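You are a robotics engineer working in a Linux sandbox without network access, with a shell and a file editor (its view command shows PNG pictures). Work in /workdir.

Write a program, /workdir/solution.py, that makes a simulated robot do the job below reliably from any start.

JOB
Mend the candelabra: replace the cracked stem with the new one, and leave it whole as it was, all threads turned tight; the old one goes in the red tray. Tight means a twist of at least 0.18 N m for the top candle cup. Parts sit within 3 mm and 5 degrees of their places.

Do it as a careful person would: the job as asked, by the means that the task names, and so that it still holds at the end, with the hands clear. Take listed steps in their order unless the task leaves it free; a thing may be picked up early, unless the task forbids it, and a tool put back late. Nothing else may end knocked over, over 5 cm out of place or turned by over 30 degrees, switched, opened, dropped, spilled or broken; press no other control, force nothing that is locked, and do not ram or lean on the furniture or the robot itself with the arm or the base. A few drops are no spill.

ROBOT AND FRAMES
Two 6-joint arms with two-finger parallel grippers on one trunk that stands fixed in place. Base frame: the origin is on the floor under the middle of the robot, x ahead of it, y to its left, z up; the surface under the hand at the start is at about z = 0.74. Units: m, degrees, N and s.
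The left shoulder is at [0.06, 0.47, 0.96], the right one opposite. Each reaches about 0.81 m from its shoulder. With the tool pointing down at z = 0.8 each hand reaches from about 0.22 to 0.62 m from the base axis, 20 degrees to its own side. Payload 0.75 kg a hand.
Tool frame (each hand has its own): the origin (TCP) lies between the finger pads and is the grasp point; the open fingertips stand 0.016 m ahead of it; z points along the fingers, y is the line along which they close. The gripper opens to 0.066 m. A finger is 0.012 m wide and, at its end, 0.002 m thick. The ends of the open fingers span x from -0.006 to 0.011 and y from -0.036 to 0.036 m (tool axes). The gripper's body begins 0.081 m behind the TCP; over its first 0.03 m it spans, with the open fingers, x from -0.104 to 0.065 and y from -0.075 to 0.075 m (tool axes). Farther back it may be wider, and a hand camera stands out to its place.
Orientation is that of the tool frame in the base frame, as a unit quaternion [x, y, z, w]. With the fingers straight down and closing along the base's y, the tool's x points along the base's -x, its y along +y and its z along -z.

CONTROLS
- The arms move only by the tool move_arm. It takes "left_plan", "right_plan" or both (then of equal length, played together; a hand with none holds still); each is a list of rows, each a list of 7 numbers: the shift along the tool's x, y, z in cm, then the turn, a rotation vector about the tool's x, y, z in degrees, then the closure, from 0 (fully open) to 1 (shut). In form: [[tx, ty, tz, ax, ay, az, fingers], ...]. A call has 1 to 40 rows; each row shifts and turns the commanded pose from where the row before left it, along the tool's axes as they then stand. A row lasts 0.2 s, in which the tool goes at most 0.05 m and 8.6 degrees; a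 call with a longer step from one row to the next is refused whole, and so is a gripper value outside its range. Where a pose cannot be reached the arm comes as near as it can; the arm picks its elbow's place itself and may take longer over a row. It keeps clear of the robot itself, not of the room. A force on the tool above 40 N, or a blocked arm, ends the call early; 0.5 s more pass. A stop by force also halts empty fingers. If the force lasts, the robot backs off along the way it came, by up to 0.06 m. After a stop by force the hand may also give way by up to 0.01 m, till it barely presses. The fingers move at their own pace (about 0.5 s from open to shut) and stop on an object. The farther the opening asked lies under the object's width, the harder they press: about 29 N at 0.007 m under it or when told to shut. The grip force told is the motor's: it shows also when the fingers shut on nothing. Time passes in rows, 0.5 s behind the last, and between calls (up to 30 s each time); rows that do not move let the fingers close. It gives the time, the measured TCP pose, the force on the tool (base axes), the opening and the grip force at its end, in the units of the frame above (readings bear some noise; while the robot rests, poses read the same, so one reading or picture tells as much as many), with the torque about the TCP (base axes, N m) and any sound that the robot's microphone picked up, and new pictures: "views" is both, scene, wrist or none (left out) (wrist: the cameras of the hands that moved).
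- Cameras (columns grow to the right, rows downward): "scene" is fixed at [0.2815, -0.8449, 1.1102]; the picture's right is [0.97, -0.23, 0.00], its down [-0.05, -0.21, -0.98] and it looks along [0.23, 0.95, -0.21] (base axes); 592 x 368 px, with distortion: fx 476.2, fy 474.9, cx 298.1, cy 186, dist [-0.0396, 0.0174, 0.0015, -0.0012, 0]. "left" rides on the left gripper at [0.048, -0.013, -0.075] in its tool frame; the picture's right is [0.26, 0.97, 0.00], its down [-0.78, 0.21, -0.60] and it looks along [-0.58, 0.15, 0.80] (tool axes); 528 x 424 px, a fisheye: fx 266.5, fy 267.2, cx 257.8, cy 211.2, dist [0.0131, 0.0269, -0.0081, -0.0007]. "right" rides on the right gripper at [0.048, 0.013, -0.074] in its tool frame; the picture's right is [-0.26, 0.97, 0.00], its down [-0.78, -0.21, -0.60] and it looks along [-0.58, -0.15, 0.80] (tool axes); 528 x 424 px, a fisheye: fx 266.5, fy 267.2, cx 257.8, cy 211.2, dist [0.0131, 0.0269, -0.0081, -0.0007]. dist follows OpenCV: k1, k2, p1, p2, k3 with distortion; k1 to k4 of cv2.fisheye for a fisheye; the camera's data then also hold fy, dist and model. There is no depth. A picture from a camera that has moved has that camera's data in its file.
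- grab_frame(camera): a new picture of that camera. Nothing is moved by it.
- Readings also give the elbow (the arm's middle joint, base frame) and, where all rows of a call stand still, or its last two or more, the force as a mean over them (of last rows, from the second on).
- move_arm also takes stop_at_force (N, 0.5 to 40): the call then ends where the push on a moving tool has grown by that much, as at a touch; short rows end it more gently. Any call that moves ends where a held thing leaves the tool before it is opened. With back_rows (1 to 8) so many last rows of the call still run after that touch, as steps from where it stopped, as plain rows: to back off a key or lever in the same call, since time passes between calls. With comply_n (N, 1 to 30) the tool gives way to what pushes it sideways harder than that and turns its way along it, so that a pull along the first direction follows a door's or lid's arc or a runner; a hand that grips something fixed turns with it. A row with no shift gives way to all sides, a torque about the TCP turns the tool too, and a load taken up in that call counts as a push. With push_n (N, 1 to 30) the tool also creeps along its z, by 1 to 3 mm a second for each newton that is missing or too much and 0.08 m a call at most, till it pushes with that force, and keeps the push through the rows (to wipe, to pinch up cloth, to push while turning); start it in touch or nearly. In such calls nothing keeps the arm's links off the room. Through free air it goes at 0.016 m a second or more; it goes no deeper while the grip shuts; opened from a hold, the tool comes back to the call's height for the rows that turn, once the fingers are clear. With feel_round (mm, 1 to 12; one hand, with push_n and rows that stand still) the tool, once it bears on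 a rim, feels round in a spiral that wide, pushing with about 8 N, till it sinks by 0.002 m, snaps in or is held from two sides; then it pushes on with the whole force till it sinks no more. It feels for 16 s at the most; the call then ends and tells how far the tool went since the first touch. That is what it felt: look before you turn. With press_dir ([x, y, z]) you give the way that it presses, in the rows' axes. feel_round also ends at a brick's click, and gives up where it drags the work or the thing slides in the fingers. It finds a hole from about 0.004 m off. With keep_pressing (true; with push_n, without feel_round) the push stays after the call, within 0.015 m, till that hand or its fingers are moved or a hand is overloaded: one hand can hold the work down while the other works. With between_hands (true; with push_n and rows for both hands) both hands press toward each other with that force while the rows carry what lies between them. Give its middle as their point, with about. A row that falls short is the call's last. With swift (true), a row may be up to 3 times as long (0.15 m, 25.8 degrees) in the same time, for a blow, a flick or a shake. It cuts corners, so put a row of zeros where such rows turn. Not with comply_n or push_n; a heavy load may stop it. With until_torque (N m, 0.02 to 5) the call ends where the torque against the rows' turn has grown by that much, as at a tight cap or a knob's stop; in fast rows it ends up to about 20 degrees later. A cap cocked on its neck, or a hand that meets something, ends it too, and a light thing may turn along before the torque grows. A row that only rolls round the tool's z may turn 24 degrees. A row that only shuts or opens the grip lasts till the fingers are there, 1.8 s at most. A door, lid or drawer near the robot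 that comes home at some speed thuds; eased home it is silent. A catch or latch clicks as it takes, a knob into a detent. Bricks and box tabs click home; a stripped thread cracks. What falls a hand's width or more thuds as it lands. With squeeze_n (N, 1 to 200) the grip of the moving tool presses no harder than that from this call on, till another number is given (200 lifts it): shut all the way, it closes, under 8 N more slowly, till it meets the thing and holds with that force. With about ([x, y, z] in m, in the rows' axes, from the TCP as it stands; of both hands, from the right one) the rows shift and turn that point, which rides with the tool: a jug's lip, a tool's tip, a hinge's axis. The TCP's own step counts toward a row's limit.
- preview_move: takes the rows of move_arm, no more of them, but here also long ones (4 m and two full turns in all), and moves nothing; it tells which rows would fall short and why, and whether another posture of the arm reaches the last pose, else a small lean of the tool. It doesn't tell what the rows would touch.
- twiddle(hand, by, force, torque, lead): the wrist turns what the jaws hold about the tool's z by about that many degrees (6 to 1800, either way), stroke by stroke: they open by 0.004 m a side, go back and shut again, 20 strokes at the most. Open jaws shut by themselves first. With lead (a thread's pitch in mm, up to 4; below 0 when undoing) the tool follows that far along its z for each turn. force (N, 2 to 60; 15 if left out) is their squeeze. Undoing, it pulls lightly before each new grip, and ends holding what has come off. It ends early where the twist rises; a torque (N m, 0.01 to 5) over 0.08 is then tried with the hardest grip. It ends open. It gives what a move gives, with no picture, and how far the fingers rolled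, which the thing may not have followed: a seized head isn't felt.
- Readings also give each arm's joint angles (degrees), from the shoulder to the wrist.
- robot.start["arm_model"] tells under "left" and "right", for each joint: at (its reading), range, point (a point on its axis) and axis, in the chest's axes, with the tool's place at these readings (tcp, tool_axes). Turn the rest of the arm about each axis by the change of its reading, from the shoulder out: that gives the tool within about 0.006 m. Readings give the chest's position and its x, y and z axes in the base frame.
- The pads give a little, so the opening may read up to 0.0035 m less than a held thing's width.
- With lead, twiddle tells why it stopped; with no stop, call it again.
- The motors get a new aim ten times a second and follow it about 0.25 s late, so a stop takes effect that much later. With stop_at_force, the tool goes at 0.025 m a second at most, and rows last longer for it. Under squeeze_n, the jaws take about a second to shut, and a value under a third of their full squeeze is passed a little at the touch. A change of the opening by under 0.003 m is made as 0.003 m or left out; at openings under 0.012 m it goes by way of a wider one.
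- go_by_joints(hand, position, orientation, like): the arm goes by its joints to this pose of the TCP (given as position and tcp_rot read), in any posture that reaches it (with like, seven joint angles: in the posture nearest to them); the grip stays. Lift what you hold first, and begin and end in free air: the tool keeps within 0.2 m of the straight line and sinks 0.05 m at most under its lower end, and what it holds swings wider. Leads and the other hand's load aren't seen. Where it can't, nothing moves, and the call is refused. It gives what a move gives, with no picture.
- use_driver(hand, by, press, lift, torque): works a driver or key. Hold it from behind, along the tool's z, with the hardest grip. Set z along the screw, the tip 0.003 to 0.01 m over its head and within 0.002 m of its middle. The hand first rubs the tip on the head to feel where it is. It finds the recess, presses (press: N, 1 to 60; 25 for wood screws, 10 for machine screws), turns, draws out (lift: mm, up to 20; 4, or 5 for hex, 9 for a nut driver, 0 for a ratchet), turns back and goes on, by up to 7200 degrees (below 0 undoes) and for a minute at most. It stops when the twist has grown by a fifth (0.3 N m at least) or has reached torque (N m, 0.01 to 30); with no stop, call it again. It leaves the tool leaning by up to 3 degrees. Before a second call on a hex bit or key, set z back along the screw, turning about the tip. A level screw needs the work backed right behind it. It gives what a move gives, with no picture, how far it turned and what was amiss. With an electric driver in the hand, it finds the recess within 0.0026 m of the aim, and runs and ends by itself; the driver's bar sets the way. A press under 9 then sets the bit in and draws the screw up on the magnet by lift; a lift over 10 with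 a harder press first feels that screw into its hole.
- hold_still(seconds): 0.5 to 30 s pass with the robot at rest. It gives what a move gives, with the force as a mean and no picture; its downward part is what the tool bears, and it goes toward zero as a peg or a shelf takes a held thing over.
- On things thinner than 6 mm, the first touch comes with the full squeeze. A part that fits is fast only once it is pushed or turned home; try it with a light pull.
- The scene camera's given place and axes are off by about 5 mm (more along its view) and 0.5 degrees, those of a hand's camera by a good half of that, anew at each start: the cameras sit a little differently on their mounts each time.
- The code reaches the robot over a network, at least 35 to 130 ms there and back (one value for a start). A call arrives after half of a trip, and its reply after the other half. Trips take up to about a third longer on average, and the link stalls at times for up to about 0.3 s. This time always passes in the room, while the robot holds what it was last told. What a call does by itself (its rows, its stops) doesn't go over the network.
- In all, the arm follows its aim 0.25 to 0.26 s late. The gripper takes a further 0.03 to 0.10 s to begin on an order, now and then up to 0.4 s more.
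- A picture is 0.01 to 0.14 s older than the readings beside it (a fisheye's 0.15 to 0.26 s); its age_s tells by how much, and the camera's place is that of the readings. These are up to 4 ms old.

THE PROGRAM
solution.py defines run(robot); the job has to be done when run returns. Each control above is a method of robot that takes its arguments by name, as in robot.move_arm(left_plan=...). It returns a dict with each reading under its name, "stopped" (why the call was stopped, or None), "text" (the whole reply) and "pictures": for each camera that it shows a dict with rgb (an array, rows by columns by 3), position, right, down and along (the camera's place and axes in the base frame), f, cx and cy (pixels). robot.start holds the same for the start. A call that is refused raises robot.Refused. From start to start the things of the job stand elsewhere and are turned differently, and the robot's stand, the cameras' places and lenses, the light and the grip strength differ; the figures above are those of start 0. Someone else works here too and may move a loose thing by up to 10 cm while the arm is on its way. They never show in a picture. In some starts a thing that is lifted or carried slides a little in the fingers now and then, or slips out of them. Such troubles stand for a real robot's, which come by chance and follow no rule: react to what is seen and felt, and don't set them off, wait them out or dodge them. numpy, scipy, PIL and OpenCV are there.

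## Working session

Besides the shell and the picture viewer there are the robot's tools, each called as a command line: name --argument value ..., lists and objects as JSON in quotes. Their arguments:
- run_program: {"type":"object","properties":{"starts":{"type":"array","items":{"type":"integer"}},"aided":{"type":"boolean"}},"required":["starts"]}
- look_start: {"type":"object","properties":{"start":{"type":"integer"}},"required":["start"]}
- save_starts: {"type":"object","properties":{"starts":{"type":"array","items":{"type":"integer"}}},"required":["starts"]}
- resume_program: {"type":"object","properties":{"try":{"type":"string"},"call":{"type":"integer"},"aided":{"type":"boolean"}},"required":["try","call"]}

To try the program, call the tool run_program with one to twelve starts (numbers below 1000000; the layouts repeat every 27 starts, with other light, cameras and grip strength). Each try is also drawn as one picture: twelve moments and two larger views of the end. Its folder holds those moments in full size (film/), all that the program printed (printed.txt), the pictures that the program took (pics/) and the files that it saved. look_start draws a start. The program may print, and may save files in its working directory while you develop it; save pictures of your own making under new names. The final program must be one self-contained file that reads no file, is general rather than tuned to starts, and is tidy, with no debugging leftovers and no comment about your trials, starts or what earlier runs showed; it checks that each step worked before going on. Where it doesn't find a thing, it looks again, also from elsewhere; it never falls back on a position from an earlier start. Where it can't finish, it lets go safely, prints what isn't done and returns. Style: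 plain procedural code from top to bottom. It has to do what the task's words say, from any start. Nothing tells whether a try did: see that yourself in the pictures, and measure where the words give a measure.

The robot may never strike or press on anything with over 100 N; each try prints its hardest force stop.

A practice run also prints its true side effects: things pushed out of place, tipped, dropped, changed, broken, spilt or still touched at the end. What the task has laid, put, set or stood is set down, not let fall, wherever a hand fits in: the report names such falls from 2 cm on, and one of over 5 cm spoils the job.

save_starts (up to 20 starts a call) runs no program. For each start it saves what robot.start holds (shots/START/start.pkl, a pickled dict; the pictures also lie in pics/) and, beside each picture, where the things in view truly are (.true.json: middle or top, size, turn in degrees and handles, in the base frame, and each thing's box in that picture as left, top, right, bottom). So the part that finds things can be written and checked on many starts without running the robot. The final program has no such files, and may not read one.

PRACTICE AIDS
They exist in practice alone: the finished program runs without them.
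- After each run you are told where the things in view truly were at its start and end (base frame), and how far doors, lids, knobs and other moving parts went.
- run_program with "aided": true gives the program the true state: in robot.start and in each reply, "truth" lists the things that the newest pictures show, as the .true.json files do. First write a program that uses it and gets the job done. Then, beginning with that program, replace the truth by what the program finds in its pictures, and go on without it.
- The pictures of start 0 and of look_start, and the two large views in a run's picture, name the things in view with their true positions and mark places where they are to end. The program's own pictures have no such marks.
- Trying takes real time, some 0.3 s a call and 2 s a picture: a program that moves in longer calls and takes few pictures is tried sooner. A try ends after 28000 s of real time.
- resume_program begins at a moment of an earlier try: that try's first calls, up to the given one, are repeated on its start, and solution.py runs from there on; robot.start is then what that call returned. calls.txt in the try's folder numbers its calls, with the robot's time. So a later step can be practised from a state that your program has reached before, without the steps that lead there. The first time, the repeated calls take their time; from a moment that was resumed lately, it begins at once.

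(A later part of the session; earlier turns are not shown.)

```bash
cd /workdir; cat src/a_arm.py src/b_vision.py
```

```text
from types import SimpleNamespace as Record

import cv2
import numpy as np
from scipy.optimize import least_squares
from scipy.spatial import ConvexHull
from scipy.spatial.transform import Rotation


class GiveUp(Exception):
    """The job cannot be finished."""


class Setback(Exception):
    """A step went wrong and may be tried again."""


class FellShort(Setback):
    """An arm could not take a pose on its way."""


# ---------------------------------------------------------------- geometry

UP = np.array([0.0, 0.0, 1.0])
FLAT = np.array([1.0, 1.0, 0.0])
UPRIGHT = np.eye(3)
MM = 0.001
DEG = np.pi / 180


def norm(v):
    return np.linalg.norm(v, axis=-1)


def unit(v):
    return v / (norm(v)[..., None] + 1e-12)


def rot_x(a):
    return np.array([[1, 0, 0], [0, np.cos(a), -np.sin(a)], [0, np.sin(a), np.cos(a)]])


def rot_y(a):
    return np.array([[np.cos(a), 0, np.sin(a)], [0, 1, 0], [-np.sin(a), 0, np.cos(a)]])


def rot_z(a):
    return np.array([[np.cos(a), -np.sin(a), 0], [np.sin(a), np.cos(a), 0], [0, 0, 1]])


def turned(vector):
    return Rotation.from_rotvec(vector).as_matrix()


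def turn_of(rot):
    return Rotation.from_matrix(rot).as_rotvec()


def heading(angle):
    return np.array([np.cos(angle), np.sin(angle), 0.0])


def bearing(v):
    return np.arctan2(v[1], v[0])


def wrapped(angle, period=2 * np.pi):
    return (angle + period / 2) % period - period / 2


def at_height(pos, z):
    return np.array([pos[0], pos[1], z])


# ---------------------------------------------------------------- kinematics

UPPER_ARM = np.array([0.0596, 0.0, 0.30])
FOREARM = 0.30
HAND = 0.1997
WRIST_NEAREST, WRIST_FARTHEST = 0.13, 0.584
JOINTS = [0, 1, 3, 4, 5, 6]
JOINT_SIGNS = {"left": np.array([-1, 1, 1, -1, 1, -1]), "right": np.ones(6)}


def chain(arm, q):
    """TCP pose at joint angles q, and a point on and the direction of each joint axis."""
    upper = rot_z(q[0]) @ rot_y(q[1])
    elbow = arm.shoulder + upper @ UPPER_ARM
    fore = upper @ rot_y(q[2] - np.pi / 2) @ rot_x(q[3])
    wrist = elbow + FOREARM * fore[:, 0]
    hand = fore @ rot_y(q[4]) @ rot_x(q[5])
    points = np.array([arm.shoulder, arm.shoulder, elbow, wrist, wrist, wrist])
    axes = np.array([UP, upper[:, 1], upper[:, 1], fore[:, 0], fore[:, 1], hand[:, 0]])
    return wrist + HAND * hand[:, 0], hand @ rot_y(np.pi / 2), points, axes


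def joints_near(arm, pos, rot, seed, damping=0.008, rounds=3):
    """Joint angles near the seed for a TCP pose, by damped least squares."""
    q = seed.copy()
    weight = np.array([1, 1, 1, 0.12, 0.12, 0.12])
    for _ in range(rounds):
        tcp, axes_now, points, axes = chain(arm, q)
        slope = np.hstack([np.cross(axes, tcp - points), axes]) * weight
        miss = np.r_[pos - tcp, turn_of(rot @ axes_now.T)] * weight
        q += np.linalg.solve(slope @ slope.T + damping ** 2 * np.eye(6), slope @ miss + damping ** 2 * (seed - q))
    return q


def joints_for(arm, pos, rot):
    """Elbow-up joint angles for a TCP pose."""
    wrist = pos - HAND * rot[:, 2] - arm.shoulder
    span, upper, bend = norm(wrist), norm(UPPER_ARM), np.arctan2(UPPER_ARM[0], UPPER_ARM[2])
    at_shoulder = np.arccos(np.clip((upper ** 2 + span ** 2 - FOREARM ** 2) / (2 * upper * span), -1, 1))
    at_elbow = np.arccos(np.clip((upper ** 2 + FOREARM ** 2 - span ** 2) / (2 * upper * FOREARM), -1, 1))
    shoulder = np.pi / 2 - bend - np.arcsin(wrist[2] / span) - at_shoulder
    elbow = np.pi + bend - at_elbow
    rest = (rot_z(bearing(wrist)) @ rot_y(shoulder + elbow - np.pi / 2)).T @ rot @ rot_y(-np.pi / 2)
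    usual = 0.4 * arm.posture[3]
    twist = usual + wrapped(np.arctan2(rest[1, 0], -rest[2, 0]) - usual, np.pi)
    rest = rot_x(twist).T @ rest
    return np.array([bearing(wrist), shoulder, elbow, twist,
                     np.arctan2(-rest[2, 0], rest[0, 0]), np.arctan2(-rest[1, 2], rest[1, 1])])


def facing(arm, pos, pitch, roll=0.0):
    """Tool axes that point away from the shoulder and pitch below level."""
    return rot_z(bearing(pos - arm.shoulder)) @ rot_y(np.pi / 2 + pitch) @ rot_z(roll)


def pose_for(arm, place, rot, point=np.zeros(3)):
    """The TCP pose that puts a point of the tool frame at a place, leaning the tool if the reach demands it."""
    outward = unit((place - arm.shoulder) * FLAT)
    for lean in np.arange(0, 45, 0.2) * DEG * np.sign((place - arm.shoulder) @ outward - 0.45):
        leant = turned(lean * np.cross(outward, UP)) @ rot
        wrist = place - leant @ (point + HAND * UP) - arm.shoulder
        if wrist @ outward >= WRIST_NEAREST and norm(wrist) <= WRIST_FARTHEST:
            return place - leant @ point, leant
    raise GiveUp("a place is out of the %s arm's reach" % arm.name)


# ---------------------------------------------------------------- moving

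OPENING = 0.066
SAG = 1.55 * DEG  # of a joint, for each metre of lever
STIFFNESS = np.array([43, 265, 227, 78, 37, 10.4])  # of the joints, in N m for each radian


def read_pose(reply, name):
    return np.array(reply[name + "_position"]), Rotation.from_quat(reply[name + "_tcp_rot"]).as_matrix()


def new_arm(robot, name):
    """What is known of one arm; the joint offsets and the camera's mount are calibrated later."""
    start, picture = robot.start, robot.start["pictures"][name]
    pos, rot = read_pose(start, name)
    camera = Rotation.from_matrix(np.column_stack([picture[k] for k in ("right", "down", "along")])).as_matrix()
    arm = Record(robot=robot, name=name, offset=np.zeros(6), closure=0.0, held=None,
                 shoulder=np.add(start["arm_model"][name]["point"][1], start["chest position"]),
                 eye=rot.T @ (picture["position"] - pos), eye_rot=rot.T @ camera)
    take_readings(arm, start)
    reset_aim(arm, stopped=False)
    return arm


def take_readings(arm, reply):
    """Update the joint readings and the corrected TCP pose of an arm."""
    coarse = np.array(reply[arm.name + "_joint angles"])[JOINTS] * JOINT_SIGNS[arm.name] * DEG
    arm.q = joints_near(arm, *read_pose(reply, arm.name), coarse, damping=0.15, rounds=1)
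    arm.pos, arm.rot = chain(arm, arm.q + arm.offset)[:2]
    arm.gap = reply[arm.name + "_finger_gap"]
    arm.force = np.array(reply.get(arm.name + "_mean force", reply[arm.name + "_force"]))
    arm.torque = np.array(reply[arm.name + "_torque"])


def reset_aim(arm, stopped):
    """Work out the joints' aims from their readings: the same after a stop, else higher by the arm's sag."""
    arm.posture, arm.trim = arm.q + arm.offset, np.zeros((2, 6))
    arm.aim = arm.q if stopped else arm.q + friction_lead(arm, arm.posture, np.zeros(6))


def rows_between(arm, before, aim):
    """Rows of move_arm that take the commanded pose from one set of joint aims to the next."""
    (pos, rot), (new_pos, new_rot) = chain(arm, before)[:2], chain(arm, aim)[:2]
    shift, turn = 100 * rot.T @ (new_pos - pos), turn_of(rot.T @ new_rot) / DEG
    only_rolls = np.array_equal(before[:5], aim[:5])
    if norm(shift) > 4.9 or norm(turn) > (23.5 if only_rolls else 8.5):
        return rows_between(arm, before, (before + aim) / 2) + rows_between(arm, (before + aim) / 2, aim)
    return [np.r_[shift, turn, arm.closure].round(5).tolist()]


def send(arm, aims, **options):
    """Play joint aims with move_arm, and make sure that the arm got through with what it holds.

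    Returns whether a torque limit among the options ended the move.
    """
    rows = [row for before, aim in zip([arm.aim, *aims], aims) for row in rows_between(arm, before, aim)]
    for first in range(0, len(rows), 40):
        reply = arm.robot.move_arm(**{arm.name + "_plan": rows[first:first + 40]}, **options)
        arm.aim = aims[-1]
        take_readings(arm, reply)
        stop, short = reply["stopped"] or "", "out of reach" in reply["text"]
        if stop or short:
            reset_aim(arm, stop)
            break
    if arm.held and (arm.gap < 0.6 * arm.held.width or ("left the tool" in stop and not arm.held.mounted)):
        lost, arm.held = arm.held, None
        raise Setback("the %s slipped out" % lost.name)
    if short:
        raise FellShort("the %s arm fell short" % arm.name)
    if stop and "torque" not in stop and "left the tool" not in stop:
        raise Setback("the %s arm was %s" % (arm.name, stop))
    return "torque" in stop


def friction_lead(arm, q, way):
    """How far each joint's aim must be ahead to move it the given way (+1, -1, or 0 to rest)."""
    tcp, _, points, axes = chain(arm, q)
    elbow, wrist, tip = (np.array([points[2], points[3], tcp]) - arm.shoulder) @ heading(q[0])
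    lever = 0.75 * wrist + 0.25 * tip
    band = np.array([0.14, 1.7 * lever + 0.5 * elbow, 0.24 + 0.9 * (lever - elbow), 0.08, 0.05 + 1.7 * abs(tip - wrist), 0.1]) * DEG
    sag = np.cross(axes, tcp - points) @ UP * SAG
    return sag + way * band + (1 + way) / 2 * arm.trim[0] + (1 - way) / 2 * arm.trim[1]


def follow(arm, path, learn=True):
    """Follow true joint angles from path[0] on, leading each joint by its friction, then let the joints rest."""
    aims, way = [], np.zeros(6)
    moves = np.ptp(path, axis=0) > 0.04 * DEG
    for before, q in zip(path, path[1:]):
        way = np.sign(q - before) * moves
        aims.append(q - arm.offset + friction_lead(arm, q, way))
    aims += [aims[-1], path[-1] - arm.offset + friction_lead(arm, path[-1], 0 * way)]
    if min(path[0][4], path[-1][4]) < 10 * DEG and max(path[0][4], path[-1][4]) > -10 * DEG and len(path) > 3:
        aims += aims[-1:] * 4  # the hand sways for a while after the wrist has passed through straight
    arm.posture = path[-1]
    send(arm, aims)
    if learn:
        miss = np.clip(path[-1] - posture_now(arm), -0.6 * DEG, 0.6 * DEG)
        arm.trim = np.clip(arm.trim + miss * moves * (0.35 + 0.25 * np.array([way, -way])), -1.5 * DEG, 1.5 * DEG)


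def posture_now(arm):
    return joints_near(arm, arm.pos, arm.rot, arm.posture)


def glide(arm, pos, rot, step=0.035, learn=True, tries=3):
    """Move the TCP to a pose, at most step far in each row."""
    first = posture_now(arm)
    start, start_rot = arm.pos, chain(arm, arm.posture)[1]
    sweep = wrapped(bearing(pos - arm.shoulder) - bearing(start - arm.shoulder))
    turn = norm(turn_of(rot @ start_rot.T))
    last = joints_for(arm, pos, rot)
    if turn < 5 * DEG and max(abs(first[4]), abs(last[4])) < 45 * DEG and abs(first[3]) < 25 * DEG:
        last = joints_near(arm, pos, rot, np.r_[last[:3], first[3], last[4], first[5]])
    count = int(max(norm(pos - start) / step, turn / (6 * DEG), abs(last - first).max() / (7 * DEG))) + 1
    path = [first]
    for part in np.arange(1, count + 1) / count:
        seed = first + part * (last - first)
        between = (1 - part) * (start - arm.shoulder) + part * rot_z(-sweep) @ (pos - arm.shoulder)
        axes = rot_z(part * sweep) @ start_rot
        axes = turned(part * turn_of(rot @ (rot_z(sweep) @ start_rot).T)) @ axes if turn < 5 * DEG else chain(arm, seed)[1]
        path.append(joints_near(arm, arm.shoulder + rot_z(part * sweep) @ between, axes, seed))
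    try:
        follow(arm, path, learn)
    except FellShort:
        if tries > 1:
            glide(arm, pos, rot, step, learn, tries - 1)
        elif norm(pos - arm.pos) > 25 * MM:
            raise


def nudge(arm, shift, learn=True):
    """Shift the TCP a little with the three big joints; the wrist helps only where the arm is almost stretched."""
    first = posture_now(arm)
    share = np.array([1, 1, 1, 0, 0.5 * (first[2] < 55 * DEG), 0])
    tcp, _, points, axes = chain(arm, first)
    slope = np.cross(axes, tcp - points) * share[:, None]
    change = share * np.linalg.solve(slope @ slope.T + 1e-4 * np.eye(6), slope @ shift)
    first = np.where(share, first, arm.posture)
    follow(arm, [first, first + change], learn)


def settle(arm, pos, within, height_within=2 * MM, tries=5):
    """Nudge the TCP until it reads close enough to pos."""
    for _ in range(tries):
        miss = pos - arm.pos
        if norm(miss * FLAT) < within and abs(miss[2]) < height_within:
            return
        nudge(arm, miss)


def give(arm, force):
    """How far the joints' aims must be shifted for the hand to pull straight up with a force."""
    tcp, _, points, axes = chain(arm, arm.posture)
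    return force * (np.cross(axes, tcp - points) @ UP) / STIFFNESS


def set_gap(arm, gap, squeeze=200):
    arm.closure = float(np.clip(1 - gap / OPENING, 0, 1))
    send(arm, [arm.aim], squeeze_n=squeeze)


# ---------------------------------------------------------------- shapes (in mm, as unions of convex pieces)

def solid(points, colour):
    points = np.array(points, float) * MM
    return Record(points=points, planes=np.unique(ConvexHull(points).equations.round(5), axis=0), colour=colour,
                  thickness=np.ptp(points, axis=0).min())


def lathed(profile, colour, sides=36, x=0.0):
    """A solid of revolution from (radius, height) pairs."""
    angles = np.arange(sides) * 2 * np.pi / sides
    return solid([(x + r * np.cos(a), r * np.sin(a), z) for r, z in profile for a in angles], colour)


def tube(a, b, radius):
    """A brass tube between two (x, z) points."""
    ball = [radius * rot_z(i * np.pi / 4) @ rot_y(j * np.pi / 4) @ UP for i in range(8) for j in range(5)]
    return solid([point + (x, 0, z) for x, z in (a, b) for point in ball], "brass")


def branch(side):
    """One arm of the arm piece with its saucer and candle cup."""
    bends = [(side * x, z) for x, z in [(13, 12.4), (35.5, 12.5), (50.6, 4.5), (68.8, 4.5), (73.7, 10), (76, 19)]]
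    profiles = [[(20.7, 21.2), (21, 23.3)], [(14.2, 23.3), (14.2, 44)], [(14.2, 44), (15.5, 47.7)]]
    return [lathed(profile, "brass", 24, 76 * side) for profile in profiles] + [tube(a, b, 4) for a, b in zip(bends, bends[1:])]


def placed(shape, pos, rot=UPRIGHT):
    """A shape moved to a pose."""
    result = []
    for piece in shape:
        normals = piece.planes[:, :3] @ rot.T
        result.append(Record(points=piece.points @ rot.T + pos, colour=piece.colour, thickness=piece.thickness,
                             planes=np.column_stack([normals, piece.planes[:, 3] - normals @ pos])))
    return result


TABLE = 0.74
ROD_HEIGHT = 185 * MM
FOOT = [lathed([(57.6, 0), (58, 1.4), (58, 3.5), (57.6, 6), (44, 12), (22, 19)], "brass", 48),
        lathed([(14.4, 22), (16.3, 25), (16.1, 28)], "brass")]
ROD = [lathed([(3.7, 28), (3.7, 171)], "steel", 24), lathed([(4, 171), (4, 183), (2.6, 185)], "steel", 24)]
STEM = [lathed([(11.6, 0), (22.1, 12), (24.8, 18), (26.1, 25), (26.1, 40), (24.5, 47), (21.9, 52), (11.3, 65)], "blue")]
COLLAR = [lathed([(15.6, 0), (17.7, 1.5), (17.7, 12.5), (15.8, 14)], "brass")]
ARMS = [lathed([(12.9, 0), (14.9, 2), (14.9, 22), (12.9, 24)], "brass")] + branch(1) + branch(-1)
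BALL = [lathed([(10.2, 0), (16.2, 4.5), (19.2, 10), (19.9, 16), (19, 22), (15.6, 27.5), (9.8, 32)], "white")]
PAN = [lathed([(25.8, 0), (27.8, 1.2), (27.8, 10.8), (25.8, 12)], "brass", 12)]
CUP = [lathed([(10.6, 0), (12.1, 1.2), (12.1, 12)], "brass"),
< truncated lines 351-415 >
...s):
    rows, columns = view.smooth.shape[:2]
    centred = norm(pixels - (view.picture["cx"], view.picture["cy"])) < 1.08 * view.picture["f"]
    return centred & (pixels > 4).all(-1) & (pixels < (columns - 5, rows - 5)).all(-1)


def sample(image, pixels):
    """Image values at a 2-D array of pixels."""
    return cv2.remap(image, pixels.astype(np.float32), None, cv2.INTER_LINEAR, borderMode=cv2.BORDER_REPLICATE)


def tints(view):
    """Log ratios red to green and green to blue of each pixel."""
    logs = np.log(cv2.GaussianBlur(view.smooth, (0, 0), 0.8) + 6)
    return logs[..., :2] - logs[..., 1:]


def colour_map(view, colour):
    """How well each pixel fits a colour, from 0 to 1, judged against the table's tint."""
    if colour not in view.maps:
        def above(value, edge, width):
            return np.clip(0.5 + (value - edge) / width, 0, 1)
        red, yellow = np.moveaxis(tints(view) - view.arm.table_tint, -1, 0)
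        light = view.smooth.max(axis=2)
        if colour == "brass":
            fit = above(yellow, 0.3, 0.3) * above(-red, -0.55, 0.2)
        elif colour == "blue":
            fit = above(-yellow, 0.55, 0.25)
        elif colour == "red":
            fit = above(red, 0.45, 0.2) * above(-yellow, -0.1, 0.2)
        elif colour == "wood":
            fit = above(-abs(red), -0.1, 0.06) * above(-abs(yellow - 0.03), -0.15, 0.08) * above(light, 70, 20)
        elif colour == "dark":
            fit = above(-light, -70, 30)
        else:
            fit = above(-red - yellow, 0.12, 0.12) * above(yellow, -0.55, 0.2) * above(light, 45, 30)
        view.maps[colour] = fit.astype(np.float32)
    return view.maps[colour]


def edge_map(view):
    """Edge direction of each pixel as a doubled-angle vector, near length 1 on a clear edge."""
    if "edges" not in view.maps:
        gx, gy = (cv2.Sobel(view.opponent, cv2.CV_32F, *order, scale=1 / 8) for order in ((1, 0), (0, 1)))
        xx, yy, xy = (cv2.GaussianBlur((a * b).sum(axis=2), (0, 0), 0.9) for a, b in ((gx, gx), (gy, gy), (gx, gy)))
        view.maps["edges"] = np.dstack([xx - yy, 2 * xy]) / (xx + yy + 12)[..., None]
    return view.maps["edges"]


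# ---------------------------------------------------------------- fitting shapes to pictures

def meeting(eye, points, piece, margin):
    """Where the rays through some points enter a convex piece, in multiples of the points' distance; infinite if they miss it."""
    middle, result = piece.points.mean(axis=0), np.full(len(points), np.inf)
    near = norm(np.cross(unit(points - eye), middle - eye)) < norm(piece.points - middle).max() + margin
    rate = (points[near] - eye) @ piece.planes[:, :3].T + 1e-15
    crossing = -(piece.planes[:, :3] @ eye + piece.planes[:, 3] - margin) / rate
    enters, leaves = np.where(rate < 0, crossing, 0).max(axis=1), np.where(rate > 0, crossing, np.inf).min(axis=1)
    result[near] = np.where(enters < leaves, enters, np.inf)
    return result


def outline(view, shape, blockers=(), spacing=2.5):
    """Visible silhouette of a placed shape among other pieces.

    Gives points, their pixels, outward normals, the colours a step inward, and whether the same colour lies behind.
    """
    points, tangents, owner = [], [], []
    for index, piece in enumerate(shape):
        rays = piece.points - view.pos
        ahead = unit(rays.mean(axis=0))
        right = unit(np.cross(view.rot[:, 1], ahead))
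        flat = rays @ np.column_stack([right, np.cross(ahead, right)]) / np.maximum(rays @ ahead, MM)[:, None]
        loop = cv2.convexHull((1000 * flat).astype(np.float32), returnPoints=False).ravel()
        loop = np.r_[loop, loop[0]]
        length = np.r_[0, np.cumsum(norm(np.diff(unit(rays[loop]), axis=0)))] * view.picture["f"]
        part, side = np.modf(np.interp(np.arange(spacing / 2, length[-1], spacing), length, np.arange(len(loop))))
        a, b = piece.points[loop[side.astype(int)]], piece.points[loop[side.astype(int) + 1]]
        points.append(a + (b - a) * part[:, None])
        tangents.append(unit(b - a))
        owner.append(np.full(len(a), index))
    points, tangents, owner = map(np.concatenate, (points, tangents, owner))
    pixels = project(view, points)
    normals = unit(project(view, points + 1e-5 * tangents) - pixels)[:, ::-1] * (1, -1)
    widths = np.array([piece.thickness for piece in shape])[owner] * view.picture["f"] / norm(points - view.pos)
    seen = in_picture(view, pixels) & (norm(points - view.pos) > 52 * MM)
    colours, backed = np.array([piece.colour for piece in shape])[owner], np.zeros(len(points), bool)
    for index, piece in enumerate([*shape, *blockers, *view.fingers]):
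        depth = np.where(owner == index, np.inf, meeting(view.pos, points, piece, 0.4 * MM if index < len(shape) else MM))
        seen &= depth >= 1
        backed |= (depth < np.inf) & (colours == piece.colour)
    inward = -normals * np.maximum(2.5, 0.12 * widths)[:, None]
    return Record(points=points[seen], pixels=pixels[seen], normals=normals[seen], colours=colours[seen],
                  inward=inward[seen], backed=backed[seen])


def match_scores(view, line, shifts):
    """How well an outline fits the picture's edges and colours at each of some shifts."""
    if len(line.points) < 12:
        return np.zeros(len(shifts))
    pixels = project(view, line.points + shifts[:, None])
    nx, ny = line.normals.T
    edge = (sample(edge_map(view), pixels) * np.column_stack([nx * nx - ny * ny, 2 * nx * ny])).sum(axis=2)
    inside = np.zeros_like(edge)
    for colour in set(line.colours):
        own = line.colours == colour
        inside[:, own] = sample(colour_map(view, colour), pixels[:, own] + line.inward[own])
    bare = (line.colours == "brass") & ~line.backed
    inside *= 1 - bare * sample(colour_map(view, "brass"), pixels + 3 * line.normals)
    return ((np.maximum(edge, -0.2) * (0.3 + 0.5 * inside) + 0.2 * inside) * in_picture(view, pixels)).mean(axis=1)


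def score_at(view, shape, pos, rot, blockers=()):
    return match_scores(view, outline(view, placed(shape, pos, rot), blockers), np.zeros((1, 3)))[0]


def edge_offsets(view, line, reach):
    """For each outline point, the distance in pixels along its normal to the best edge, and that edge's weight."""
    steps = np.arange(-reach - 1, reach + 1.01, 0.5)
    across = line.pixels[:, None] + line.normals[:, None] * steps[:, None]
    along = (line.normals[:, ::-1] * (1, -1))[:, None]
    profile = sum(sample(view.opponent, across + k * along) for k in (-1.2, 0, 1.2)) / 3
    slope = norm(profile[:, 2:] - profile[:, :-2])
    before, here, after = slope[:, :-2], slope[:, 1:-1], slope[:, 2:]
    peak = (here >= before) & (here > after)
    best = np.arange(len(peak)), (peak * np.sqrt(here) / (1 + (steps[2:-2] / reach) ** 2)).argmax(axis=1)
    between = (after - before)[best] / np.maximum((2 * here - before - after)[best], 1e-6)
    return steps[2:-2][best[1]] + 0.25 * np.clip(between, -1, 1), peak[best] * np.clip((here[best] - 1.5) / 4, 0, 1)


def refine(view, shape, pos, rot, slack, blockers, reaches=(4, 3, 2, 2, 2)):
    """Pull a shape's pose onto the edges in a view; slack holds its expected error in shift and turn."""
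    moved, support = np.zeros(6), 0.0
    prior = 1 / np.square(slack)
    for reach in reaches:
        line = outline(view, placed(shape, pos, rot), blockers)
        if len(line.points) < 12:
            return Record(pos=pos, rot=rot, score=0.0, support=0.0, count=0)
        offset, weight = edge_offsets(view, line, reach)
        slope = ((project(view, line.points + 1e-5 * np.eye(3)[:, None]) - line.pixels) * line.normals).sum(2).T / 1e-5
        slope = np.hstack([slope, np.cross(line.points - pos, slope)])
        support = np.mean(weight * (abs(offset) < 1))
        weight = weight / (1 + (offset / (0.4 * reach)) ** 2) ** 2
        change = np.linalg.solve(np.diag(prior) + slope.T @ (slope * weight[:, None]), slope.T @ (offset * weight) - prior * moved)
        moved += change
        pos, rot = pos + change[:3], turned(change[3:]) @ rot
    score = (score_at(view, shape, pos, rot, blockers) + support) / 2
    return Record(pos=pos, rot=rot, score=score, support=support, count=len(line.points))


def best_shift(view, shape, pos, rot, span, rise, blockers):
    """The shift of a shape, within span sideways and rise in height, at which it fits the view best."""
    line = outline(view, placed(shape, pos, rot), blockers, spacing=4)
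    if len(line.points) < 12:
        return 0.0, pos
    middle = line.points.mean(axis=0)
    distance, ahead = norm(middle - view.pos), unit(middle - view.pos)
    across = unit(np.cross(ahead, UP))
    pitch = 1.8 * distance / view.picture["f"]
    deep = 0.7 * pitch * distance / norm(np.cross(line.points - middle, ahead)).max()
    extent = np.hypot(span, rise)
    ticks = [size * np.arange(-int(extent / size), int(extent / size) + 1) for size in (pitch, pitch, min(deep, 2 * rise))]
    shifts = np.stack(np.meshgrid(*ticks), axis=-1).reshape(-1, 3) @ np.array([across, np.cross(across, ahead), ahead])
    shifts = shifts[(norm(shifts * FLAT) <= span) & (abs(shifts[:, 2]) <= rise)]
    scores = np.concatenate([match_scores(view, line, shifts[k:k + 2000]) for k in range(0, len(shifts), 2000)])
    return scores.max(), pos + shifts[scores.argmax()]


def best_fit(fits):
    return max(fits, key=lambda fit: fit.score)


def locate(view, shape, expected, rots=(UPRIGHT,), span=8 * MM, rise=3 * MM, lean=0.3 * DEG, blockers=()):
    """Find a shape near where it is expected; rots lists the orientations to try."""
    def best_of(pos, rots, span, rise):
        return max([(*best_shift(view, shape, pos, rot, span, rise, blockers), rot) for rot in rots], key=lambda trial: trial[0])[1:]
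    pos, rot = best_of(expected, rots, span, rise)
    if len(rots) > 1:
        pos, rot = best_of(pos, [rot_z(angle * DEG) @ rot for angle in range(-3, 4)], 4 * MM, 3 * MM)
    slack = [span, span, rise, lean, lean, 5 * DEG]
    fit = refine(view, shape, pos, rot, slack, blockers)
    if fit.support > 0.75:
        return fit
    return best_fit([fit, refine(view, shape, expected, rot, slack, blockers, (7, 5, 4, 3, 2, 2, 2))])


# ---------------------------------------------------------------- calibration

def calibrate_mount(arm, views):
    """Find where the camera sits on the hand from the outline of the fingers."""
    steady = as_view(arm, dict(views[0].picture, rgb=np.max([view.smooth for view in views], axis=0)))
    steady.pos, steady.rot, steady.fingers = arm.eye, arm.eye_rot, []
    fingers = fingers_at(np.zeros(3), UPRIGHT, views[0].gap)
    ends, roots = fingers[::2], placed(fingers[1::2], 4 * MM * UP)
    _, shift = best_shift(steady, ends, np.zeros(3), UPRIGHT, 12 * MM, 10 * MM, roots)
    fit = refine(steady, ends, shift, UPRIGHT, [3 * MM] * 3 + [0.25 * DEG] * 3, placed(roots, shift))
    if fit.support < 0.6:
        raise Setback("the %s camera does not show its fingers" % arm.name)
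    arm.eye, arm.eye_rot = fit.rot.T @ (arm.eye - fit.pos), fit.rot.T @ arm.eye_rot


def features(view):
    """Rays and descriptors of the distinct spots of the room in a view."""
    dark = cv2.morphologyEx((view.smooth.max(axis=2) < 65).astype(np.uint8), cv2.MORPH_OPEN, np.ones((5, 5)))
    grey = np.clip(view.smooth.mean(axis=2), 0, 255).astype(np.uint8)
    spots, marks = cv2.SIFT_create(900, contrastThreshold=0.015).detectAndCompute(grey, 1 - cv2.dilate(dark, np.ones((13, 13))))
    if len(spots) < 2:
        return np.zeros((2, 3)), np.zeros((2, 128))
    rays = camera_rays(view.picture, np.array([spot.pt for spot in spots]) - 0.25)
    return rays, np.sqrt(marks / marks.sum(axis=1, keepdims=True))


def shared_rays(one, other):
    """Rays of the spots that two views both show."""
    distance = 2 - 2 * one[1] @ other[1].T
    order = np.argsort(distance, axis=1)
    index, first, second = np.arange(len(distance)), order[:, 0], order[:, 1]
    clear = (distance[index, first] < 0.6 * distance[index, second]) & (distance.argmin(axis=0)[first] == index)
    a, b = one[0][clear], other[0][first[clear]]
    if len(a) < 15:
        return a[:0], b[:0]
    _, agree = cv2.findEssentialMat(a[:, :2] / a[:, 2:], b[:, :2] / b[:, 2:], np.eye(3), cv2.RANSAC, 0.999, 0.005)
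    agree = np.zeros(len(a), bool) if agree is None or agree.sum() < 14 else agree.ravel() > 0
    return a[agree], b[agree]


def calibrate_joints(arms, views, sightings=()):
    """Find the joint offsets at which rays to the same spots meet and all sightings of one upright thing agree.

    A sighting is (view, shape, fit). Returns the share of rays that meet, and the thing's place.
    """
    for view in views:
        if "spots" not in view.maps:
            view.maps["spots"] = features(view)
    pairs = [(i, j, *shared_rays(views[i].maps["spots"], views[j].maps["spots"])) for i in range(len(views)) for j in range(i)]
    one, other = (np.concatenate([np.full(len(pair[2]), pair[k]) for pair in pairs]) for k in (0, 1))
    rays_one, rays_other = (np.concatenate([pair[k] for pair in pairs]) for k in (2, 3))
    traces = []
    for view, shape, fit in sightings:
        line = outline(view, placed(shape, fit.pos, fit.rot), spacing=4)
        traces.append((view, (line.points - fit.pos) @ fit.rot @ rot_z(-bearing(fit.rot[:, 0])), line))

    def camera(view, x):
        first = 0 if view.arm is arms[0] else 6
        pos, rot = chain(view.arm, view.q + x[first:first + 6] * DEG)[:2]
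        return Record(picture=view.picture, pos=pos + rot @ view.arm.eye, rot=rot @ view.arm.eye_rot)

    def misses(x):
        cameras = [camera(view, x) for view in views]
        eyes, axes = np.array([c.pos for c in cameras]), np.array([c.rot for c in cameras])
        base = unit(eyes[one] - eyes[other])
        a, b = np.einsum("nij,nj->ni", axes[one], rays_one), np.einsum("nij,nj->ni", axes[other], rays_other)
        gap = (np.cross(a, b) * base).sum(axis=1) / np.hypot(norm(np.cross(a, base)), norm(np.cross(b, base)))
        off_line = [((project(camera(view, x), points + x[12:] * MM) - line.pixels) * line.normals).sum(axis=1) / 2
                    for view, points, line in traces]
        return np.concatenate([gap * views[0].picture["f"], *off_line])

    def costs(x, scale):
        miss = misses(x)
        return np.r_[np.sign(miss) * np.sqrt(np.log1p((miss / scale) ** 2)), x[:12] / 3, (x[14] - TABLE / MM) / 0.5]

    place = np.median([fit.pos for _, _, fit in sightings], axis=0) if sightings else TABLE * UP
    x = np.r_[arms[0].offset / DEG, arms[1].offset / DEG, place / MM]
    for scale in (8, 2, 0.7):
        x = least_squares(costs, x, args=(scale,), ftol=1e-4).x
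    for arm, offset in zip(arms, x[:12].reshape(2, 6) * DEG):
        arm.posture, arm.offset = arm.posture + offset - arm.offset, offset
        arm.pos, arm.rot = chain(arm, arm.q + offset)[:2]
    for view in views:
        place_camera(view)
    return np.sum(abs(misses(x)[:len(one)]) < 1) / max(len(one), 200), x[12:] * MM
```

```bash
cd /workdir; sed -n 44,116p src/b_vision.py
```

```text
COLLAR = [lathed([(15.6, 0), (17.7, 1.5), (17.7, 12.5), (15.8, 14)], "brass")]
ARMS = [lathed([(12.9, 0), (14.9, 2), (14.9, 22), (12.9, 24)], "brass")] + branch(1) + branch(-1)
BALL = [lathed([(10.2, 0), (16.2, 4.5), (19.2, 10), (19.9, 16), (19, 22), (15.6, 27.5), (9.8, 32)], "white")]
PAN = [lathed([(25.8, 0), (27.8, 1.2), (27.8, 10.8), (25.8, 12)], "brass", 12)]
CUP = [lathed([(10.6, 0), (12.1, 1.2), (12.1, 12)], "brass"),
       lathed([(12.1, 12), (14.1, 14), (14.1, 33)], "brass"),
       lathed([(14.1, 33), (15.3, 36)], "brass")]
TRAY = [solid([(x + r * np.cos(a), y + r * np.sin(a), z) for x in (-48, 48) for y in (-48, 48)
               for r, z in ((10, 0), (12, 24)) for a in np.arange(16) * np.pi / 8], "red")]
FINGER_END = np.array([(-1.2, 0, 16), (5.8, 0.1, 16.4), (-1, 2, 16), (8.9, 0.3, 16.7),
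                       (-26.1, 6.8, -54), (17.1, 3.2, -32), (18.7, 21.3, -32), (-12, 22, -54)])
FINGER_ROOT = np.array([(17, 3, -32), (19, 22, -32), (30, 4, -46), (30, 36, -46), (30, 4, -62), (30, 36, -62),
                        (-26, 7, -54), (-26, 30, -62)])
FINGERS = {side: [solid(points * (1, side, 1), "dark") for points in (FINGER_END, FINGER_ROOT)] for side in (1, -1)}


# ---------------------------------------------------------------- pictures

def look(arm):
    """A picture of the arm's camera with what is needed to measure in it."""
    picture = arm.robot.grab_frame(camera=arm.name)["pictures"][arm.name]
    return as_view(arm, picture)


def as_view(arm, picture):
    rgb = picture["rgb"].astype(np.float32)
    rgb *= 150 / max(np.percentile(rgb[::4, ::4, 1], 75), 10)
    smooth = cv2.GaussianBlur(rgb, (0, 0), 0.6)
    opponent = smooth @ np.array([[1, 1, 1], [1.5, -1.5, 0], [1.2, 1.2, -2.4]], np.float32).T / 3
    view = Record(arm=arm, q=arm.q.copy(), gap=arm.gap, picture=picture, smooth=smooth, opponent=opponent, maps={})
    place_camera(view)
    return view


def place_camera(view):
    """Work out where the camera and the fingers were, by the arm's present calibration."""
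    arm = view.arm
    view.tcp, view.tool = chain(arm, view.q + arm.offset)[:2]
    view.pos, view.rot = view.tcp + view.tool @ arm.eye, view.tool @ arm.eye_rot
    view.fingers = fingers_at(view.tcp, view.tool, view.gap)


def fingers_at(pos, rot, gap):
    return [piece for side in (1, -1) for piece in placed(FINGERS[side], pos + side * gap / 2 * rot[:, 1], rot)]


def fisheye_gain(picture, angle):
    k, square = picture["dist"], angle * angle
    return 1 + square * (k[0] + square * (k[1] + square * (k[2] + square * k[3])))


def project(view, points):
    """Pixels of points in the base frame."""
    picture, local = view.picture, (points - view.pos) @ view.rot
    off_axis = np.hypot(local[..., 0], local[..., 1]) + 1e-12
    angle = np.minimum(np.arctan2(off_axis, local[..., 2]), 1.6)
    scale = angle * fisheye_gain(picture, angle) / off_axis
    return local[..., :2] * scale[..., None] * (picture["f"], picture["fy"]) + (picture["cx"], picture["cy"])


def camera_rays(picture, pixels):
    """Unit rays of pixels in the camera's own axes."""
    flat = (pixels - (picture["cx"], picture["cy"])) / (picture["f"], picture["fy"])
    angle = bent = norm(flat) + 1e-12
    for _ in range(8):
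        angle = bent / fisheye_gain(picture, angle)
    return np.concatenate([flat * (np.sin(angle) / bent)[..., None], np.cos(angle)[..., None]], axis=-1)


def in_picture(view, pixels):
    rows, columns = view.smooth.shape[:2]
    centred = norm(pixels - (view.picture["cx"], view.picture["cy"])) < 1.08 * view.picture["f"]
    return centred & (pixels > 4).all(-1) & (pixels < (columns - 5, rows - 5)).all(-1)
```

```bash
cd /workdir; cat src/c_survey.py
```

```text
# ---------------------------------------------------------------- finding things on the table

CELL = 5 * MM
GRID = np.stack(np.meshgrid(np.arange(0.05, 0.8, CELL), np.arange(-0.5, 0.7, CELL), [TABLE], indexing="ij"), -1)[:, :, 0]
ANYWHERE = np.ones(GRID.shape[:2], bool)
GOOD_FIT, SURE_FIT = 0.5, 0.58


def colour_votes(views, colour, points):
    """For each view: how well the points fit a colour, and how surely the view shows them."""
    pixels = [project(view, points) for view in views]
    shown = [in_picture(v, p) * (1 - sample(colour_map(v, "dark"), p)) for v, p in zip(views, pixels)]
    return np.array([sample(colour_map(v, colour), p) for v, p in zip(views, pixels)]), np.array(shown)


def colour_share(views, colour, height):
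    """For each cell of the table: the share of the views that show a colour at a height above it."""
    fit, shown = colour_votes(views, colour, GRID + height * UP)
    return (fit * shown).sum(axis=0) / (shown.sum(axis=0) + 0.3)


def likely_places(views, shape, allowed, count=5):
    """Places on the table where the colours of the shape's core stand out from their surroundings."""
    core = [piece for piece in shape if np.ptp(piece.points[:, 1]) > 20 * MM > norm(piece.points.mean(axis=0) * FLAT)]
    match = np.zeros(GRID.shape[:2])
    for piece in core:
        share, size = colour_share(views, piece.colour, piece.points[:, 2].mean()), np.ptp(piece.points[:, 1]) / CELL
        match += cv2.GaussianBlur(share, (0, 0), 0.25 * size) - cv2.GaussianBlur(share, (0, 0), 0.7 * size)
    places = []
    while len(places) < count and (match * allowed).max() > 0.04 * len(core):
        places.append(GRID.reshape(-1, 3)[(match * allowed).argmax()])
        allowed = allowed & (norm(GRID - places[-1]) > 0.03)
    return places


def seen_near(views, shape, place, rots, blockers):
    """The pose of a shape near a place, and its mean score, in the views that show most of it there."""
    views = sorted(views, key=lambda view: -len(outline(view, placed(shape, place), blockers, 4).points))[:3]
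    fits = [locate(view, shape, place, rots, 22 * MM, 8 * MM, blockers=blockers) for view in views]
    scores, counts = np.array([(fit.score, fit.count) for fit in fits]).T
    return Record(pos=np.average([fit.pos for fit in fits], axis=0, weights=(scores ** 4 * counts) ** 2 + 1e-12),
                  rot=fits[scores.argmax()].rot, score=scores.sum() / max(np.count_nonzero(counts), 1.4))


def away_from(places, distance):
    """The cells of the table that are farther than a distance from all of some places."""
    return np.all([norm((GRID - place) * FLAT) > distance for place in places], axis=0)


def map_table(job, views):
    """Note each cell's distance from what clutters the table: for things to stand on, and for the hand to pass over."""
    fit, shown = colour_votes(views, "wood", GRID)
    bare = (np.sum(fit * shown > 0.6, axis=0) >= 2) | (job.room > 0) & (np.sum(shown > 0.6, axis=0) < 5)
    bare = cv2.medianBlur((bare | (clearance([(GRID, 0.012)], standing_discs(job)) < 0)).astype(np.uint8), 3)
    passable = bare | ~away_from([job.foot], 0.07)
    passable[:np.argmax(bare.mean(axis=1) > 0.5 * bare.mean(axis=1).max()) + 3] = 1
    job.room, job.headroom = (cv2.distanceTransform(mask, cv2.DIST_L2, 5) * CELL for mask in (bare, passable))


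# ---------------------------------------------------------------- the first look round

# Radius from the shoulder, bearing, height and pitch of the hand.
LOOKOUTS = {"right": [(0.44, 66, 1.06, 76), (0.46, 52, 1.02, 46), (0.40, 28, 1.06, 66)],
            "left": [(0.36, -62, 1.06, 72), (0.40, -20, 1.06, 78), (0.36, -5, 1.04, 55), (0.34, -42, 1.02, 48)]}
COLUMN = FOOT + [piece for shape, seat in ((STEM, 28), (COLLAR, 93), (BALL, 131), (PAN, 163), (CUP, 175))
                 for piece in placed(shape, seat * MM * UP)]


def go_to_lookout(arm, radius, angle, height, pitch):
    pos = at_height(arm.shoulder + radius * heading(angle * DEG), height)
    glide(arm, pos, facing(arm, pos, pitch * DEG))


def stand_back(arm):
    rise(arm)
    go_to_lookout(arm, *LOOKOUTS[arm.name][2])


def overview(job):
    """One view of the whole table."""
    rise(job.left)
    go_to_lookout(job.left, 0.27, -42, 1.08, 80)
    return look(job.left)


def look_round(arm, aside=0):
    """Views of the table from the arm's lookouts, moved outward and up by aside."""
    views = []
    for radius, angle, height, pitch in LOOKOUTS[arm.name]:
        go_to_lookout(arm, radius + aside, angle, height + aside, pitch)
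        views.append(look(arm))
    return views


def learn_table_tint(arm, views):
    middle = GRID[50:110, 60:160]
    arm.table_tint = np.median(np.concatenate([sample(tints(view), project(view, middle))[in_picture(view, project(view, middle))]
                                               for view in views]), axis=0)


def close_ups(arm, foot):
    views = []
    for back, height, pitch in ((0.17, 0.93, 25), (0.09, 1.0, 62)):
        radius = min(norm((foot - arm.shoulder) * FLAT) - back, 0.53 + HAND * np.cos(pitch * DEG))
        go_to_lookout(arm, max(radius, 0.27), bearing(foot - arm.shoulder) / DEG, height if radius > 0.27 else 1.04, pitch)
        views.append(look(arm))
    return views


def new_part(name, shape, seat, width, pitch, height, pad, period=0):
    """A part that sits seat mm up the rod and looks the same when turned by its period.

    It is gripped at a pitch, with the tool's point pad at a height on its axis.
    """
    return Record(name=name, shape=shape, seat=seat * MM, width=width * MM, pitch=pitch * DEG, height=height * MM,
                  pad=np.array(pad) * MM, period=period * DEG, pos=None, rot=UPRIGHT, faced=None,
                  mounted=True, astray=False)


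def new_job(robot):
    job = Record(left=new_arm(robot, "left"), right=new_arm(robot, "right"), room=0, relay=None, strokes=0,
                 tray=Record(name="tray", shape=TRAY, period=90 * DEG, pos=None, rot=UPRIGHT),
                 old=new_part("cracked stem", STEM, 28, 51, 25, 33, (3, 0, 5)),
                 new=new_part("new stem", STEM, 28, 51, 25, 33, (3, 0, 5)),
                 collar=new_part("collar", COLLAR, 93, 35.4, 72, 6, (3, 0, 13)),
                 branches=new_part("arm piece", ARMS, 107, 29.6, 74, 11, (3, 0, 10), 180),
                 ball=new_part("ball", BALL, 131, 39.8, 72, 16, (3, 0, 6)),
                 pan=new_part("drip pan", PAN, 163, 54.5, 72, 6, (3, 0, 13), 30),
                 cup=new_part("candle cup", CUP, 175, 28.5, 72, 18, (1.5, 0, 8)))
    job.parts = [job.old, job.new, job.collar, job.branches, job.ball, job.pan, job.cup]
    job.new.mounted = False
    return job


def search(job, views, thing, allowed, blockers=()):
    """Find a thing on the table in some views; where they don't show it, look round from elsewhere."""
    rots = [rot_z(angle) for angle in np.arange(0, thing.period, 5 * DEG)] or [UPRIGHT]
    for aside in (0.04, -0.02, None):
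        fits = [seen_near(views, thing.shape, place, rots, blockers) for place in likely_places(views, thing.shape, allowed)]
        if any(fit.score > SURE_FIT for fit in fits):
            fit = best_fit(fits)
            return at_height(fit.pos, TABLE), rot_z(bearing(fit.rot[:, 0]))
        if aside is not None:
            views = look_round(job.left, aside) + look_round(job.right, aside)
    raise GiveUp("the %s is nowhere to be seen" % thing.name)


def survey(job):
    """Calibrate both arms and find the candelabra, the new stem, the tray and the free table."""
    arms, views = [job.left, job.right], []
    for arm in reversed(arms):
        own = [look(arm)] + look_round(arm)
        learn_table_tint(arm, own)
        calibrate_mount(arm, own)
        views += own
    calibrate_joints(arms, views)
    job.foot = search(job, views, Record(name="candelabra", shape=COLUMN, period=0), ANYWHERE)[0]
    views += close_ups(job.right, job.foot)
    stand_back(job.right)
    views += close_ups(job.left, job.foot)
    for span in (25 * MM, 10 * MM):
        sightings = [(view, COLUMN, locate(view, COLUMN, job.foot, span=span, rise=span / 2, lean=2 * DEG)) for view in views]
        share, job.foot = calibrate_joints(arms, views, [s for s in sightings if s[2].score > GOOD_FIT])
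    if share < 0.5:
        raise Setback("the arms' readings cannot be matched with their pictures")
    yaws = [rot_z(angle * DEG) for angle in range(0, 180, 3)]
    hub = job.foot + job.branches.seat * UP
    job.branches.rot = max(yaws, key=lambda rot: sum(score_at(view, ARMS, hub, rot) for view in views[-4:]))
    for thing in (job.new, job.tray):
        thing.pos, thing.rot = search(job, views, thing, away_from([job.foot], 0.07), placed(stack(job), job.foot))
    map_table(job, views)


# ---------------------------------------------------------------- choosing where to set parts down

# The hand seen from above, as discs: distance outward from the TCP, and radius.
STEEP_HAND = [(-0.08, 0.055), (-0.02, 0.085), (0.06, 0.045)]
LOW_HAND = [(-0.07, 0.08), (-0.12, 0.08), (-0.2, 0.055)]
DECK_EDGE = 0.19  # the arms stand on a deck that is higher than the table
SLANTED, STEEP, PLUMB = 45 * DEG, 72 * DEG, 90 * DEG


def hand_discs(arm, pos, hand):
    return [(pos + along * unit((pos - arm.shoulder) * FLAT), radius) for along, radius in hand]


def part_discs(part, pos, lengthwise):
    if part.shape is ARMS:
        return [(pos + along * lengthwise, 0.022) for along in (-0.076, -0.038, 0, 0.038, 0.076)]
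    return [(pos, part.width / 2)]


def clearance(discs, others):
    return np.min([norm((a - b) * FLAT) - r - s for a, r in discs for b, s in others], axis=0)


def clearance_on(room, discs):
    return np.min([sample(room, ((pos - GRID[0, 0]) / CELL)[..., 1::-1]) - radius for pos, radius in discs], axis=0)


def best_place(job, margins):
    """The cell whose smallest margin is the widest; among ample ones, one near the candelabra."""
    margin = np.min(margins, axis=0)
    if margin.max() < -0.015:
        raise GiveUp("there is no room on the table")
    return GRID.reshape(-1, 3)[(np.minimum(margin, 0.025) - 0.02 * norm(GRID - job.foot)).argmax()]


def loose_parts(job):
    return [part for part in job.parts if not part.mounted]


def standing_discs(job, without=None):
    return [disc for part in loose_parts(job) if part is not without for disc in part_discs(part, part.pos, part.rot[:, 0])]


def tall_discs(job, part=None):
    """What the hand must keep clear of while it handles a part on the table."""
    tall = [(job.foot, 0.015)] + [(stem.pos, 0.015) for stem in loose_parts(job) if stem.shape is STEM and stem is not part]
    if part and part.seat > job.branches.seat:
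        tall += part_discs(job.branches, job.foot, job.branches.rot[:, 0] if job.branches.mounted else heading(job.branches.faced))
    return tall


def at_relay(job, stem):
    return job.relay is not None and not stem.mounted and norm((stem.pos - job.relay) * FLAT) < 20 * MM


def plan_relay(job):
    """Choose the place where the left hand can take a stem from the side, and the right hand the cracked one."""
    left, right, stem = job.left, job.right, job.parts[0]
    radius, hands = norm((GRID - left.shoulder) * FLAT), hand_discs(left, GRID, LOW_HAND)
    off_deck = hand_discs(left, GRID, [(-0.175, 0)])[0][0][..., 0] - DECK_EDGE - 0.05
    margins = [off_deck, radius - 0.38, 0.64 - radius, job.room - 0.06, clearance_on(job.headroom, hands)]
    if stem is job.old:
        hands += hand_discs(right, GRID, LOW_HAND[:2])
        margins.append(0.71 - norm((GRID - right.shoulder) * FLAT))
    job.relay = best_place(job, margins + [clearance(hands + hand_discs(left, GRID, STEEP_HAND), tall_discs(job, stem)),
                                           clearance(hands + [(GRID, 0.055)], standing_discs(job, stem))])


def awkward(job, part):
    """Whether a part on the table is in the way, or cannot be gripped there as it has to be."""
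    arm, outward = job.left, bearing(part.pos - job.left.shoulder)
    askew = part.shape is ARMS and abs(wrapped(outward - bearing(part.rot[:, 0]), np.pi)) > 12 * DEG
    in_the_way = clearance(part_discs(part, part.pos, part.rot[:, 0]), hand_discs(arm, job.foot, LOW_HAND[:2])) < -0.012
    hemmed_in = clearance(hand_discs(arm, part.pos, STEEP_HAND), tall_discs(job, part)) < -0.012
    return askew or hemmed_in or (in_the_way and not job.new.mounted and not at_relay(job, part))


def plan_places(job):
    """Choose a place on the table for each part that still has to come off the rod or stands awkwardly."""
    left, standing, kept_free = job.left, standing_discs(job), [(job.foot, 0.058)]
    radius, outward = norm((GRID - left.shoulder) * FLAT), unit((GRID - left.shoulder) * FLAT)
    if not job.new.mounted:
        if not any(at_relay(job, part) for part in job.parts if part.shape is STEM):
            plan_relay(job)
        kept_free += (hand_discs(left, job.relay, LOW_HAND + [(0, 0.05)]) + hand_discs(job.right, job.relay, [(-0.08, 0.06)])
                      + hand_discs(left, job.foot, LOW_HAND[:2]))
    for part in loose_parts(job):
        part.place, part.astray = part.pos, awkward(job, part)
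    for part in (job.branches, job.new, job.old, job.collar, job.cup, job.ball, job.pan):
        if part.astray or (part.mounted and job.old.mounted and part is not job.old):
            discs = part_discs(part, GRID, outward)
            part.place = best_place(job, [radius - 0.25, 0.57 + HAND * np.cos(PLUMB if part.astray else part.pitch) - radius,
                                          GRID[..., 0] - DECK_EDGE - 0.075, job.room - 0.045, clearance_on(job.room, discs) - 0.01,
                                          clearance(discs, kept_free), clearance(discs + [(GRID, 0.045)], standing),
                                          clearance(hand_discs(left, GRID, STEEP_HAND), tall_discs(job, part))])
            standing += part_discs(part, part.place, unit((part.place - left.shoulder) * FLAT))


# ---------------------------------------------------------------- keeping track

def stack(job, without=None):
    """The shape of the foot with the parts that are on its rod now."""
    return FOOT + ROD + [piece for part in job.parts if part.mounted and part is not without
                         for piece in placed(part.shape, part.seat * UP, part.rot)]


def turns(part, twist):
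    """Turns about a part's own axis, up to twist either way, that make it look different."""
    count = int(min(twist, part.period / 2) / (5 * DEG) + 0.01)
    return [rot_z(5 * DEG * k) for k in range(-count, count + 1)]


def surroundings(job, *without):
    """The placed shapes of the candelabra and of the parts on the table, but for some."""
    parts = [part for part in job.parts if all(part is not other for other in without)]
    return placed(FOOT + ROD, job.foot) + [piece for part in parts for piece in placed(
        part.shape, job.foot + part.seat * UP if part.mounted else part.pos, part.rot)]


def out_of_place(job, view, thing):
    """Whether a view shows the place of a thing on the table without it."""
    shape, blockers = placed(thing.shape, thing.pos, thing.rot), surroundings(job, thing)
    framed = all(in_picture(view, project(view, piece.points)).all() for piece in shape)
    shown = len(outline(view, shape, blockers, 1).points)
    if not framed or shown < max(45, 0.7 * len(outline(Record(**dict(vars(view), fingers=[])), shape, (), 1).points)):
        return False
    return locate(view, thing.shape, thing.pos, [thing.rot], 12 * MM, 6 * MM, blockers=blockers).score < GOOD_FIT


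def stem_in_tray(job, views):
    return np.sum(colour_share(views, "blue", 30 * MM)[~away_from([job.tray.pos], 0.05)] > 0.6) > 15


def find_again(job, views, thing, missing):
    """Find a thing that has been moved or dropped on the table."""
    others = [part for part in loose_parts(job) if all(part is not lost for lost in missing)]
    allowed = away_from([job.foot] + [job.tray.pos] * (thing is not job.tray), 0.065)
    allowed &= away_from([pos for part in others for pos, _ in part_discs(part, part.pos, part.rot[:, 0])], 0.035)
    thing.pos, thing.rot = search(job, views, thing, allowed, surroundings(job, *missing))


def find_foot(job, views, doubtful):
    shape = [piece for piece in stack(job, doubtful) if piece.colour != "steel"]
    fit = seen_near(views, shape, job.foot, [UPRIGHT], ())
    job.foot = fit.pos if fit.score > GOOD_FIT else search(job, views, Record(name="candelabra", shape=shape, period=0), ANYWHERE)[0]


def still_there(job, views, thing):
    """Whether some views show a thing on the table near its place; if so, note where."""
    fit = seen_near(views, thing.shape, thing.pos, [thing.rot], surroundings(job, thing))
    if fit.score > GOOD_FIT:
        thing.pos = at_height(fit.pos, TABLE)
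    return fit.score > GOOD_FIT


def take_stock(job, doubtful=None):
    """Check from above that all things are where they are believed to be; if not, find them and plan anew."""
    view = overview(job)
    things = [thing for thing in [job.tray] + loose_parts(job) if thing is not doubtful]
    if all(part is not doubtful for part in job.parts) and not any(out_of_place(job, view, thing) for thing in things):
        return
    views = [view] + look_round(job.left) + look_round(job.right)
    missing = [thing for thing in things if not still_there(job, views, thing)]
    find_foot(job, views, doubtful)
    if doubtful is job.old and stem_in_tray(job, views):
        job.parts = [part for part in job.parts if part is not job.old]
    if any(part is doubtful for part in job.parts):
        views += close_ups(job.left, job.foot)
        rots = [doubtful.rot @ turn for turn in turns(doubtful, 90 * DEG)]
        fit = seen_near(views, doubtful.shape, job.foot + doubtful.seat * UP, rots, surroundings(job, doubtful))
        doubtful.mounted, doubtful.rot = fit.score > SURE_FIT, rot_z(bearing(fit.rot[:, 0]))
        missing += [doubtful] * (not doubtful.mounted)
    for index, thing in enumerate(missing):
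        find_again(job, views, thing, missing[index:])
    map_table(job, views)
    plan_places(job)
```

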